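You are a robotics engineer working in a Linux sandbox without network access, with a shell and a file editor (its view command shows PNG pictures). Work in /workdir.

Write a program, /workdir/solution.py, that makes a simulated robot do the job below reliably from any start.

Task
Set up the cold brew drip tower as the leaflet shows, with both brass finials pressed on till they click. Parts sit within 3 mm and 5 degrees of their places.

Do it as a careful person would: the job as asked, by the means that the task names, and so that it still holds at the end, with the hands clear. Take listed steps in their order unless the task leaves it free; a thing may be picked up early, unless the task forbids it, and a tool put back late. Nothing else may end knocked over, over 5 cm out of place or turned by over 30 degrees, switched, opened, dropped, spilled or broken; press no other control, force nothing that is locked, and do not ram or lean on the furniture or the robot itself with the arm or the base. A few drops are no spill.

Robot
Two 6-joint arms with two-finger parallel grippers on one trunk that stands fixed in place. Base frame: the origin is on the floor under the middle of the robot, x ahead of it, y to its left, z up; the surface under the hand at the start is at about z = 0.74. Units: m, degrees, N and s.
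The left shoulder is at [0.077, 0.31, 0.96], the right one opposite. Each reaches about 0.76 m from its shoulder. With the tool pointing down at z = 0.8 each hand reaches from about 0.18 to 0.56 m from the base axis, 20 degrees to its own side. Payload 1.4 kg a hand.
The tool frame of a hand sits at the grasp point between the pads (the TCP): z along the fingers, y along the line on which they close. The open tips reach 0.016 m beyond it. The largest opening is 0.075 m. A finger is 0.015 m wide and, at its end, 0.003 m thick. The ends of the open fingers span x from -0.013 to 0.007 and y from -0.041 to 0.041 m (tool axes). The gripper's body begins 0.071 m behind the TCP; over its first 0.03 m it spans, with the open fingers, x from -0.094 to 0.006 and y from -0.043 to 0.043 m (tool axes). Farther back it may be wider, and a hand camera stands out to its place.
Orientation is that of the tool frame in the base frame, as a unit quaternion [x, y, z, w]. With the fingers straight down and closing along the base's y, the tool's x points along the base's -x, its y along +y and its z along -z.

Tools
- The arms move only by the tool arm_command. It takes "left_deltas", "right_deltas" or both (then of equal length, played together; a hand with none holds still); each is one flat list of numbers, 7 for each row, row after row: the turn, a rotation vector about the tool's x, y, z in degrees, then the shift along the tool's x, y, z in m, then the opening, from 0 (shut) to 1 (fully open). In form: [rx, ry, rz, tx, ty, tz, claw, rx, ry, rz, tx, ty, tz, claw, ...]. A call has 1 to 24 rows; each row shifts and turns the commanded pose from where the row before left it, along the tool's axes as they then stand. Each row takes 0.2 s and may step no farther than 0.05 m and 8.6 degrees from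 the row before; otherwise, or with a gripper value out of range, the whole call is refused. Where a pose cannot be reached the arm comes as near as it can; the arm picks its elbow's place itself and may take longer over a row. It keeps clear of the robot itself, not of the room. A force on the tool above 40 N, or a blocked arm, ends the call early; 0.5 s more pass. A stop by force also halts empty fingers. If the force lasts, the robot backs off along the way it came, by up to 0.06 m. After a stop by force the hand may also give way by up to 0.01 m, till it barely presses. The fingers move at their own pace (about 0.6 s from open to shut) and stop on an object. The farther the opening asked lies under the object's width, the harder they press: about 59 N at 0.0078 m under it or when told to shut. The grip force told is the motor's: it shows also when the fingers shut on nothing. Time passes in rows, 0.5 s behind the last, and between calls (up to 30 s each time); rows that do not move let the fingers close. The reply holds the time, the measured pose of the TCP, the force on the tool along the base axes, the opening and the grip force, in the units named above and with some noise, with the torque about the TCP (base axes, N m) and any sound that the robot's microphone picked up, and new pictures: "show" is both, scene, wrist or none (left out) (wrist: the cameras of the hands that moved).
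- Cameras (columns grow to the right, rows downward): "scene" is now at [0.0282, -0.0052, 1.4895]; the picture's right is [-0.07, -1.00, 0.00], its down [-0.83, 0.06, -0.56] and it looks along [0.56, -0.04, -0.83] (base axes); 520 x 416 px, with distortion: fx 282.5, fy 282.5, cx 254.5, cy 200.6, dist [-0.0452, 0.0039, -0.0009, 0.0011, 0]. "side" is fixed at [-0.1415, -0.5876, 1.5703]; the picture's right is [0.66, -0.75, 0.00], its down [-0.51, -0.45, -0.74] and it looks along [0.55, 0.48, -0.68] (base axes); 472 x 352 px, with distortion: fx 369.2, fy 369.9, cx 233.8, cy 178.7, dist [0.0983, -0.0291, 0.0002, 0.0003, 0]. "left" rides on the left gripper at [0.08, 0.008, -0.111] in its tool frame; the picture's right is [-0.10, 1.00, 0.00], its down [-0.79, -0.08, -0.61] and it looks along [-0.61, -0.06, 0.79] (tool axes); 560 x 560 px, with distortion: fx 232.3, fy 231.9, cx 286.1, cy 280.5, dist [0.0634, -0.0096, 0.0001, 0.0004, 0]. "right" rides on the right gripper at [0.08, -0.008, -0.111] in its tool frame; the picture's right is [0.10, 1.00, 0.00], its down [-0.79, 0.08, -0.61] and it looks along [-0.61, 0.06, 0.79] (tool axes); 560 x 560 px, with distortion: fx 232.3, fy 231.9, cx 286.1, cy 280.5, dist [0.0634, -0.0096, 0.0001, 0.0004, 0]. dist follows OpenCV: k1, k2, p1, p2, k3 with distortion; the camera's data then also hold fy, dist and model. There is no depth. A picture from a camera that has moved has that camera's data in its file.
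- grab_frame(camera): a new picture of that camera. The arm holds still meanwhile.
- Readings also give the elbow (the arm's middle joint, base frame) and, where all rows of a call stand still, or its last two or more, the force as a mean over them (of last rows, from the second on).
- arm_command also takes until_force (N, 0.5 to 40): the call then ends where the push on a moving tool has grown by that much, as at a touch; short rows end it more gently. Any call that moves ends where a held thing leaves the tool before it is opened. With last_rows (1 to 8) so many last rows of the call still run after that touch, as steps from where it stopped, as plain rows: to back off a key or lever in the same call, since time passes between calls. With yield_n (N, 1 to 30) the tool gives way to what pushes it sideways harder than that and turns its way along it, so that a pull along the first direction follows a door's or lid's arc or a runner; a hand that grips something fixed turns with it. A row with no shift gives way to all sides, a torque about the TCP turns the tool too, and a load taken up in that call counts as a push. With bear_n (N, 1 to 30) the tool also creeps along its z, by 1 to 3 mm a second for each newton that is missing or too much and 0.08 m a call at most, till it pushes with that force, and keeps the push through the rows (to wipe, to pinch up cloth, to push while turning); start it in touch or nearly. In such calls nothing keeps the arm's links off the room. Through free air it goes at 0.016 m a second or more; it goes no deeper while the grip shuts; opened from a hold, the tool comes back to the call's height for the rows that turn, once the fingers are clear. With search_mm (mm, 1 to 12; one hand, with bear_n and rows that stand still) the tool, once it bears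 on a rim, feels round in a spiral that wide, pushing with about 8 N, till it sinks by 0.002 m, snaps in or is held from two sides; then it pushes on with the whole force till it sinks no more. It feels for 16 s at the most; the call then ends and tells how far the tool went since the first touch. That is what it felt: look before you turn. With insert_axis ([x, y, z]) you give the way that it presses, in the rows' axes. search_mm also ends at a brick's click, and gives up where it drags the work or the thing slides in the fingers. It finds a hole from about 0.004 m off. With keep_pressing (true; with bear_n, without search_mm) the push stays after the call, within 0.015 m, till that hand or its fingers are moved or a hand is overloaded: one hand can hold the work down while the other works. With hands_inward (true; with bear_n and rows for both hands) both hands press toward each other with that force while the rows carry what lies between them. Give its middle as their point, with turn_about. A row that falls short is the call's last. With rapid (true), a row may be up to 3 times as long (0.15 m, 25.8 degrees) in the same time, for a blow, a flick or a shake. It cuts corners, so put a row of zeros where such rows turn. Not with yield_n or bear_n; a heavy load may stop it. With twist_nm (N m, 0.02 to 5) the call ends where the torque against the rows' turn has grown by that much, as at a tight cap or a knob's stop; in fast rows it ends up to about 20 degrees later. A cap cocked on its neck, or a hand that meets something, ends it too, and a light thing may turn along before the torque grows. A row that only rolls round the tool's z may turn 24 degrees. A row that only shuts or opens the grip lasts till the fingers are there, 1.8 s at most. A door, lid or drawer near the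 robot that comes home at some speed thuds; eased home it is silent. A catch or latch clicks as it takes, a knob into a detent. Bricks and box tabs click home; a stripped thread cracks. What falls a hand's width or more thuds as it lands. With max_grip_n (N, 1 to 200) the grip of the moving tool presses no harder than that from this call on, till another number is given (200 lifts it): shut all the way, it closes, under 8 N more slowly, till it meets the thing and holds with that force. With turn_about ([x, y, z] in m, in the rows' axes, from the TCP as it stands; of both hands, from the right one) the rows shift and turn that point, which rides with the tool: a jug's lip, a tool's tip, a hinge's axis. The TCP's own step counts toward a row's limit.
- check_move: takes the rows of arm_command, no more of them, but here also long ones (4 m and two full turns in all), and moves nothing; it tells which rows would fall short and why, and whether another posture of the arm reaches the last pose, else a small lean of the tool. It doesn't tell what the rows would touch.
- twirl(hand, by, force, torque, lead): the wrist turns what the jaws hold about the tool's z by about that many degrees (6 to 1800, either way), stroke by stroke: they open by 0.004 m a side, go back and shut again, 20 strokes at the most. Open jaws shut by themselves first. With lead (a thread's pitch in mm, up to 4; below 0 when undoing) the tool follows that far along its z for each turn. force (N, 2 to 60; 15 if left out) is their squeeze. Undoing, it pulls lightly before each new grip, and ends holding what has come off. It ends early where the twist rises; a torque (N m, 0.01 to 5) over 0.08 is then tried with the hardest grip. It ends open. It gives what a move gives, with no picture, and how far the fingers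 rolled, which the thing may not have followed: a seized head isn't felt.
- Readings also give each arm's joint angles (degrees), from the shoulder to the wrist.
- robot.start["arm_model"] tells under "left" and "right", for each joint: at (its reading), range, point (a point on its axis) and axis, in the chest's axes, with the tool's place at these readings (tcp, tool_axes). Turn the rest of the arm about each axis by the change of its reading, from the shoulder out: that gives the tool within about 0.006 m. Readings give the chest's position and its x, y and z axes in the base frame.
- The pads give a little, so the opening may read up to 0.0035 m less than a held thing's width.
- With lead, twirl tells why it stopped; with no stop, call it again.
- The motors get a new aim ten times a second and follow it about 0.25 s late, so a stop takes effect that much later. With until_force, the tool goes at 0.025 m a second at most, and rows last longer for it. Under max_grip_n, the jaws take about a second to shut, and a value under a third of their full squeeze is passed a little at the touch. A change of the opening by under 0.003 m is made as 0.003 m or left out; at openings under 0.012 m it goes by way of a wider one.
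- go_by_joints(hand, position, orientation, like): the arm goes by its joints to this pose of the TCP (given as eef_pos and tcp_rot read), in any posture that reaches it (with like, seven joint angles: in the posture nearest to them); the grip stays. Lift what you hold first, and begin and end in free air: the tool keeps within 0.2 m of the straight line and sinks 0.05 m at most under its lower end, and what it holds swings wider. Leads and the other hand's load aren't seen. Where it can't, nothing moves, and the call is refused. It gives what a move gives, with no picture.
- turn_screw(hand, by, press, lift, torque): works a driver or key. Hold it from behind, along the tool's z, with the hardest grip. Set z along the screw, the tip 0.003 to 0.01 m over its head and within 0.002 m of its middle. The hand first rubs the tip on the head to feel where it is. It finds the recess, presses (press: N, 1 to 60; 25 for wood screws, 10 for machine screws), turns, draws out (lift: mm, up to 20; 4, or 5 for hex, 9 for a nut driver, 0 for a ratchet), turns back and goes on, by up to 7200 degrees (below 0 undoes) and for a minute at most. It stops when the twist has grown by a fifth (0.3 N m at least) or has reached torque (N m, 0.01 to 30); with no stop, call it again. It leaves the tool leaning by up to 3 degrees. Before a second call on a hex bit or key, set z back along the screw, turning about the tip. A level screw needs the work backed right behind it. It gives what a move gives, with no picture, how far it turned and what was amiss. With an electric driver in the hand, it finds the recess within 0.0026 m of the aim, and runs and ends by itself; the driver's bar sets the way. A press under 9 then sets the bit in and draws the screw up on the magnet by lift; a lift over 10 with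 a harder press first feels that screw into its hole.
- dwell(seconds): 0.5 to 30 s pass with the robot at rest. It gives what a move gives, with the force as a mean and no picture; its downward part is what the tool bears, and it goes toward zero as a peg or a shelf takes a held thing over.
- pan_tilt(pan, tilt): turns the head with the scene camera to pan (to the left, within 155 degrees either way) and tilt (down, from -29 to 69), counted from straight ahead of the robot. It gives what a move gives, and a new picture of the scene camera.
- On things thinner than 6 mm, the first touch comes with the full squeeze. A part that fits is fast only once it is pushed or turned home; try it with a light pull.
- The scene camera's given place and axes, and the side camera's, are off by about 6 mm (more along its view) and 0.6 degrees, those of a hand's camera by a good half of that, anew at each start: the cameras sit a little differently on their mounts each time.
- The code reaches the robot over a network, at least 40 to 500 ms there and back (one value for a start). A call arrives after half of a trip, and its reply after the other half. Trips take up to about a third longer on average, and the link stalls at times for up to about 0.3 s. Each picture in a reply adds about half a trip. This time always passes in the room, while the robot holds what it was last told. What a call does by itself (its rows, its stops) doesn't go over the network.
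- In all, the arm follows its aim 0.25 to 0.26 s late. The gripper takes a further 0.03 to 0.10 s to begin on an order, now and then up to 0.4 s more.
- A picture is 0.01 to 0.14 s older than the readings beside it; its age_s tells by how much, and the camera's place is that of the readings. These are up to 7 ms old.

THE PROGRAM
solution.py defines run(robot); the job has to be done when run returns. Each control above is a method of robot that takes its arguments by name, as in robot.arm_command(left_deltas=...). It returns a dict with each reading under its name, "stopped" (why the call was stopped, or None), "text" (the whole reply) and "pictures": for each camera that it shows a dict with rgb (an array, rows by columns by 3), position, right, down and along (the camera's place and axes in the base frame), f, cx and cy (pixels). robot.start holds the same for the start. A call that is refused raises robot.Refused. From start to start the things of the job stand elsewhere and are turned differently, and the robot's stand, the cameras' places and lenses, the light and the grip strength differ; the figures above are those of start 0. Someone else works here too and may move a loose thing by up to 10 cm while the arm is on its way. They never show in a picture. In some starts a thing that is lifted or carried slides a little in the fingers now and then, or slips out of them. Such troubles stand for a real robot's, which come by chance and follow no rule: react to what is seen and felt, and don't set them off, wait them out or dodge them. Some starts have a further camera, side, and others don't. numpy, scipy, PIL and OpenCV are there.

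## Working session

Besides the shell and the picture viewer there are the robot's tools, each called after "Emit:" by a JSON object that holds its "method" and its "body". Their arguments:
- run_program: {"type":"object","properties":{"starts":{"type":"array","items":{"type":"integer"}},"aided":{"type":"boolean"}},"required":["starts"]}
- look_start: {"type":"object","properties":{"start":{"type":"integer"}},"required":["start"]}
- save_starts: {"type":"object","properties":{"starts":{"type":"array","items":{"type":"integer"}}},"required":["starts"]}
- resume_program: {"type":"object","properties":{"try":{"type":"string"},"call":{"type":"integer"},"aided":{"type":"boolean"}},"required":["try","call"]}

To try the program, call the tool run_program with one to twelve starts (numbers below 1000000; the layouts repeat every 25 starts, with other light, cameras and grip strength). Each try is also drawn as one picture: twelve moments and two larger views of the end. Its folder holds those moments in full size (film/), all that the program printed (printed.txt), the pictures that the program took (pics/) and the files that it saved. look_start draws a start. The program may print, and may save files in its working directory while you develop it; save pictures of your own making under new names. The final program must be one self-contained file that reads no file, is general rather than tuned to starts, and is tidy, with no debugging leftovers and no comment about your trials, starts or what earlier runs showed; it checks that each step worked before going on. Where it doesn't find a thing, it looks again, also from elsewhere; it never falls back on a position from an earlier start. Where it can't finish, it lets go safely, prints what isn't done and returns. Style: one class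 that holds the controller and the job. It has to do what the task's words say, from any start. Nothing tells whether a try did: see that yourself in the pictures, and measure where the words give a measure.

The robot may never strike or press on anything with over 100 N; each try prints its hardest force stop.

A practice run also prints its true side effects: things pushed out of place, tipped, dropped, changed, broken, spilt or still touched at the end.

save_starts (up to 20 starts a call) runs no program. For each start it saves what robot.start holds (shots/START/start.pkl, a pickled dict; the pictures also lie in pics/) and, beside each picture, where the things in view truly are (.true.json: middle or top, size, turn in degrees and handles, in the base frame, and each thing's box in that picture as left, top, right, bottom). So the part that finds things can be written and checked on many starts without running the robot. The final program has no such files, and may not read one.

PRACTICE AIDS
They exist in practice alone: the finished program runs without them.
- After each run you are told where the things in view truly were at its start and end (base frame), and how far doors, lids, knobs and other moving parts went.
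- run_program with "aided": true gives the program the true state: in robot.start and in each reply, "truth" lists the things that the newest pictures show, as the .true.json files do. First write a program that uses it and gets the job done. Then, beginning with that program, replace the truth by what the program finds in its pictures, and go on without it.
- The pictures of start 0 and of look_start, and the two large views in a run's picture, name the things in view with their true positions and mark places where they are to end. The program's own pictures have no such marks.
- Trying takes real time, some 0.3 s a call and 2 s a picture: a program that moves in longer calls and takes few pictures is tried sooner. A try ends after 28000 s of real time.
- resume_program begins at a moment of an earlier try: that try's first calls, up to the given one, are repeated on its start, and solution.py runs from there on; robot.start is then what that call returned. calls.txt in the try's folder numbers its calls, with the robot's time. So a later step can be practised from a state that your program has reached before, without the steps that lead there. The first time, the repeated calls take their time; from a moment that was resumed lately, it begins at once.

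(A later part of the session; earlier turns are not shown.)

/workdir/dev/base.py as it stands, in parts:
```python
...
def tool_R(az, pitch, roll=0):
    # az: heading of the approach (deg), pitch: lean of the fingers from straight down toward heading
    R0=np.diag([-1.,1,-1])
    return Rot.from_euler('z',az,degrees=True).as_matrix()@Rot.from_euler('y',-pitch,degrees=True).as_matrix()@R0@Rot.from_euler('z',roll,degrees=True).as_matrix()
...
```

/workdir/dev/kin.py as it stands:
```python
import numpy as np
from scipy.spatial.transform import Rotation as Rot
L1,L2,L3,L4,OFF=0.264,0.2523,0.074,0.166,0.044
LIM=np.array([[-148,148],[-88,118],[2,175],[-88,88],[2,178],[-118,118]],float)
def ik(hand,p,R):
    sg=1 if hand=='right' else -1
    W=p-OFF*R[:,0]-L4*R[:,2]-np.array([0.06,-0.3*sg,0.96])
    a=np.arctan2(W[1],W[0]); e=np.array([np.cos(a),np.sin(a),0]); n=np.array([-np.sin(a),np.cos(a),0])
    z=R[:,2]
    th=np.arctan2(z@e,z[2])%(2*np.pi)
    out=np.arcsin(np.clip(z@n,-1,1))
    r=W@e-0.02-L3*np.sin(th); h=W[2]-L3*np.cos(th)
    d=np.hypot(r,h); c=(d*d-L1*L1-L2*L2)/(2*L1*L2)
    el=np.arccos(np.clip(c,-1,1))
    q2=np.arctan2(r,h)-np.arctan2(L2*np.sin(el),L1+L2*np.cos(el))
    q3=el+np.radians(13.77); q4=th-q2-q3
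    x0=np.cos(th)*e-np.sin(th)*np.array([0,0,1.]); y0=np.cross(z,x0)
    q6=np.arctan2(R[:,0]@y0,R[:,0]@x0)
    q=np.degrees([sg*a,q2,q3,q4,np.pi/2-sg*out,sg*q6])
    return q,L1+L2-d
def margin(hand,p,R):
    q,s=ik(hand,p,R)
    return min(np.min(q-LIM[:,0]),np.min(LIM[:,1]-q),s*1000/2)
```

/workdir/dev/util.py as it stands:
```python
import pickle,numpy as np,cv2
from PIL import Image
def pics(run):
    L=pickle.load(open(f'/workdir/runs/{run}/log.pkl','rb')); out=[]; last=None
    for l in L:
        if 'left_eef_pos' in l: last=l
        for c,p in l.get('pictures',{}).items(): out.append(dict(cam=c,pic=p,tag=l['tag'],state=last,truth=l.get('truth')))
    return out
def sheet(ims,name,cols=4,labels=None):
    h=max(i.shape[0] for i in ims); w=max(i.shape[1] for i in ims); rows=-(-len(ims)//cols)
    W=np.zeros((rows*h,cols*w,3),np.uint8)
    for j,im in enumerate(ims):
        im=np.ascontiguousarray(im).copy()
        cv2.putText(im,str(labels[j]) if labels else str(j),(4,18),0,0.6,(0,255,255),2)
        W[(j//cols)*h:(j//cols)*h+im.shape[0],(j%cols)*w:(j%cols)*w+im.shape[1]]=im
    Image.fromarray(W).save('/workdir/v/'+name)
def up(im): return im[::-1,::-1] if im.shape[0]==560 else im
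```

View /workdir/v/a.png

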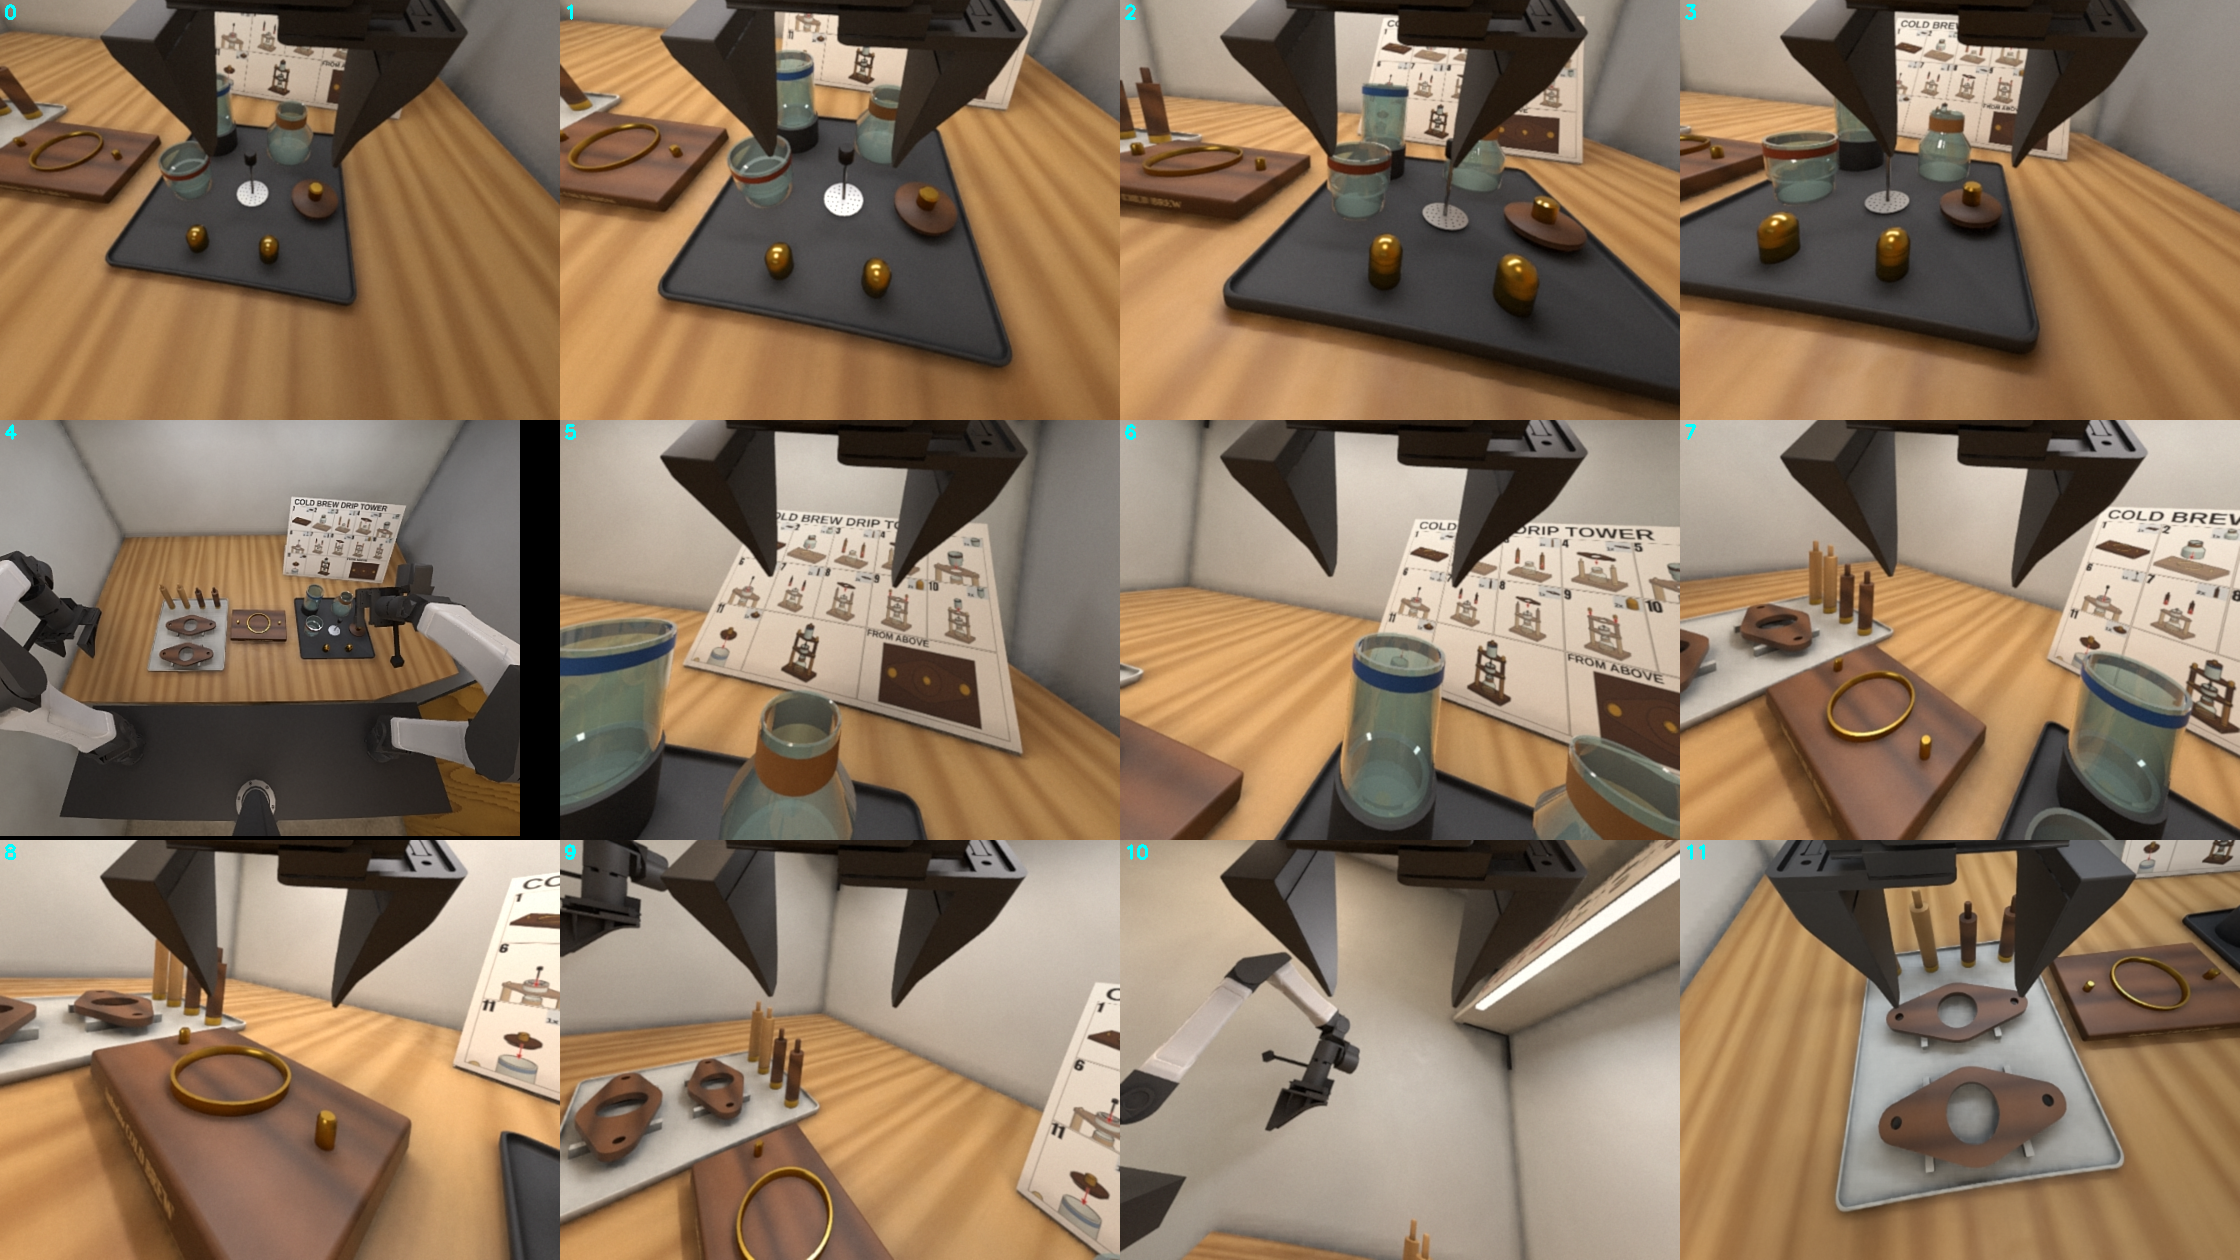

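View /workdir/v/b.png

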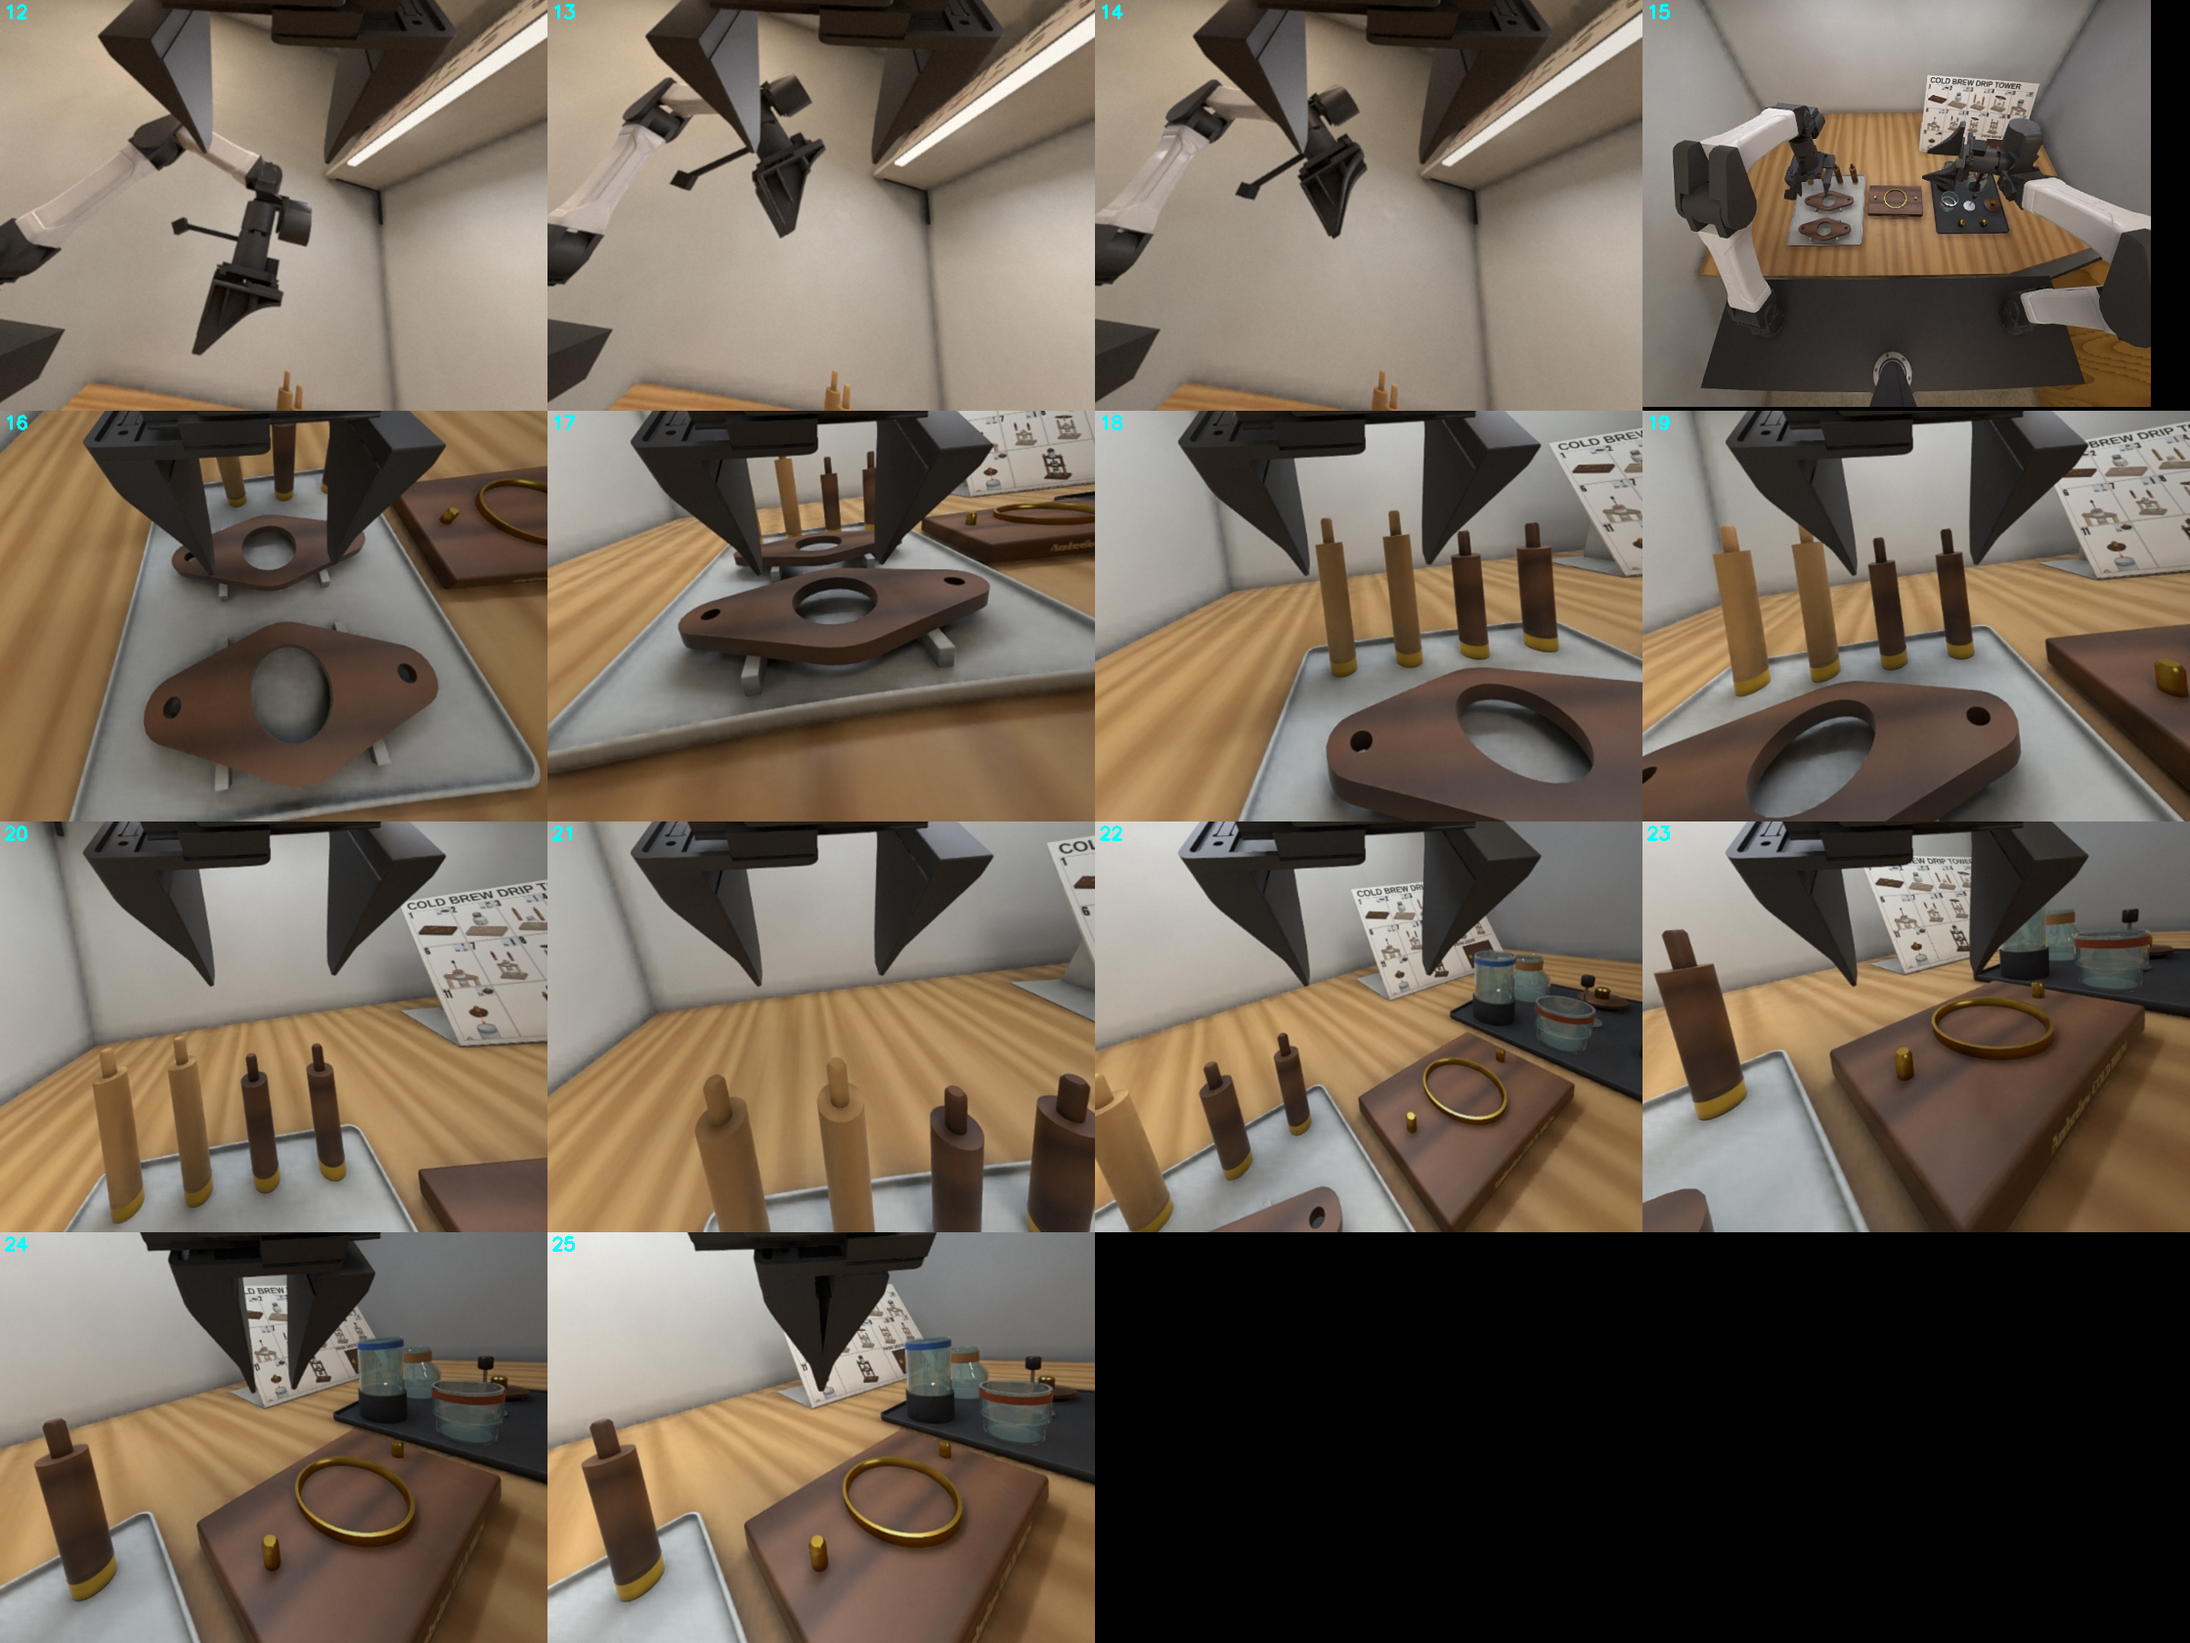

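```bash
cd /workdir
cat > dev/cal0.py <<'E'
import sys; sys.path.insert(0,'/workdir/dev')
from util import *
from scipy.spatial.transform import Rotation as Rot
P=pics('005_start22')
def crop(i,box,s):
    im=up(P[i]['pic']['rgb']); x0,y0,x1,y1=box
    out=cv2.resize(np.ascontiguousarray(im[y0:y1,x0:x1]),None,fx=s,fy=s,interpolation=cv2.INTER_CUBIC)
    return (255*(out/255.)**0.75).astype(np.uint8)
sheet([crop(3,(60,240,200,410),4),crop(3,(180,240,320,410),4),crop(8,(230,300,370,470),4),crop(23,(0,240,140,410),4),
crop(24,(340,230,480,400),4),crop(24,(420,230,560,400),4),crop(2,(370,270,510,440),4),crop(17,(110,280,250,450),4)],'a.png',4)
E
python3 dev/cal0.py
```

```text
(no output)
```

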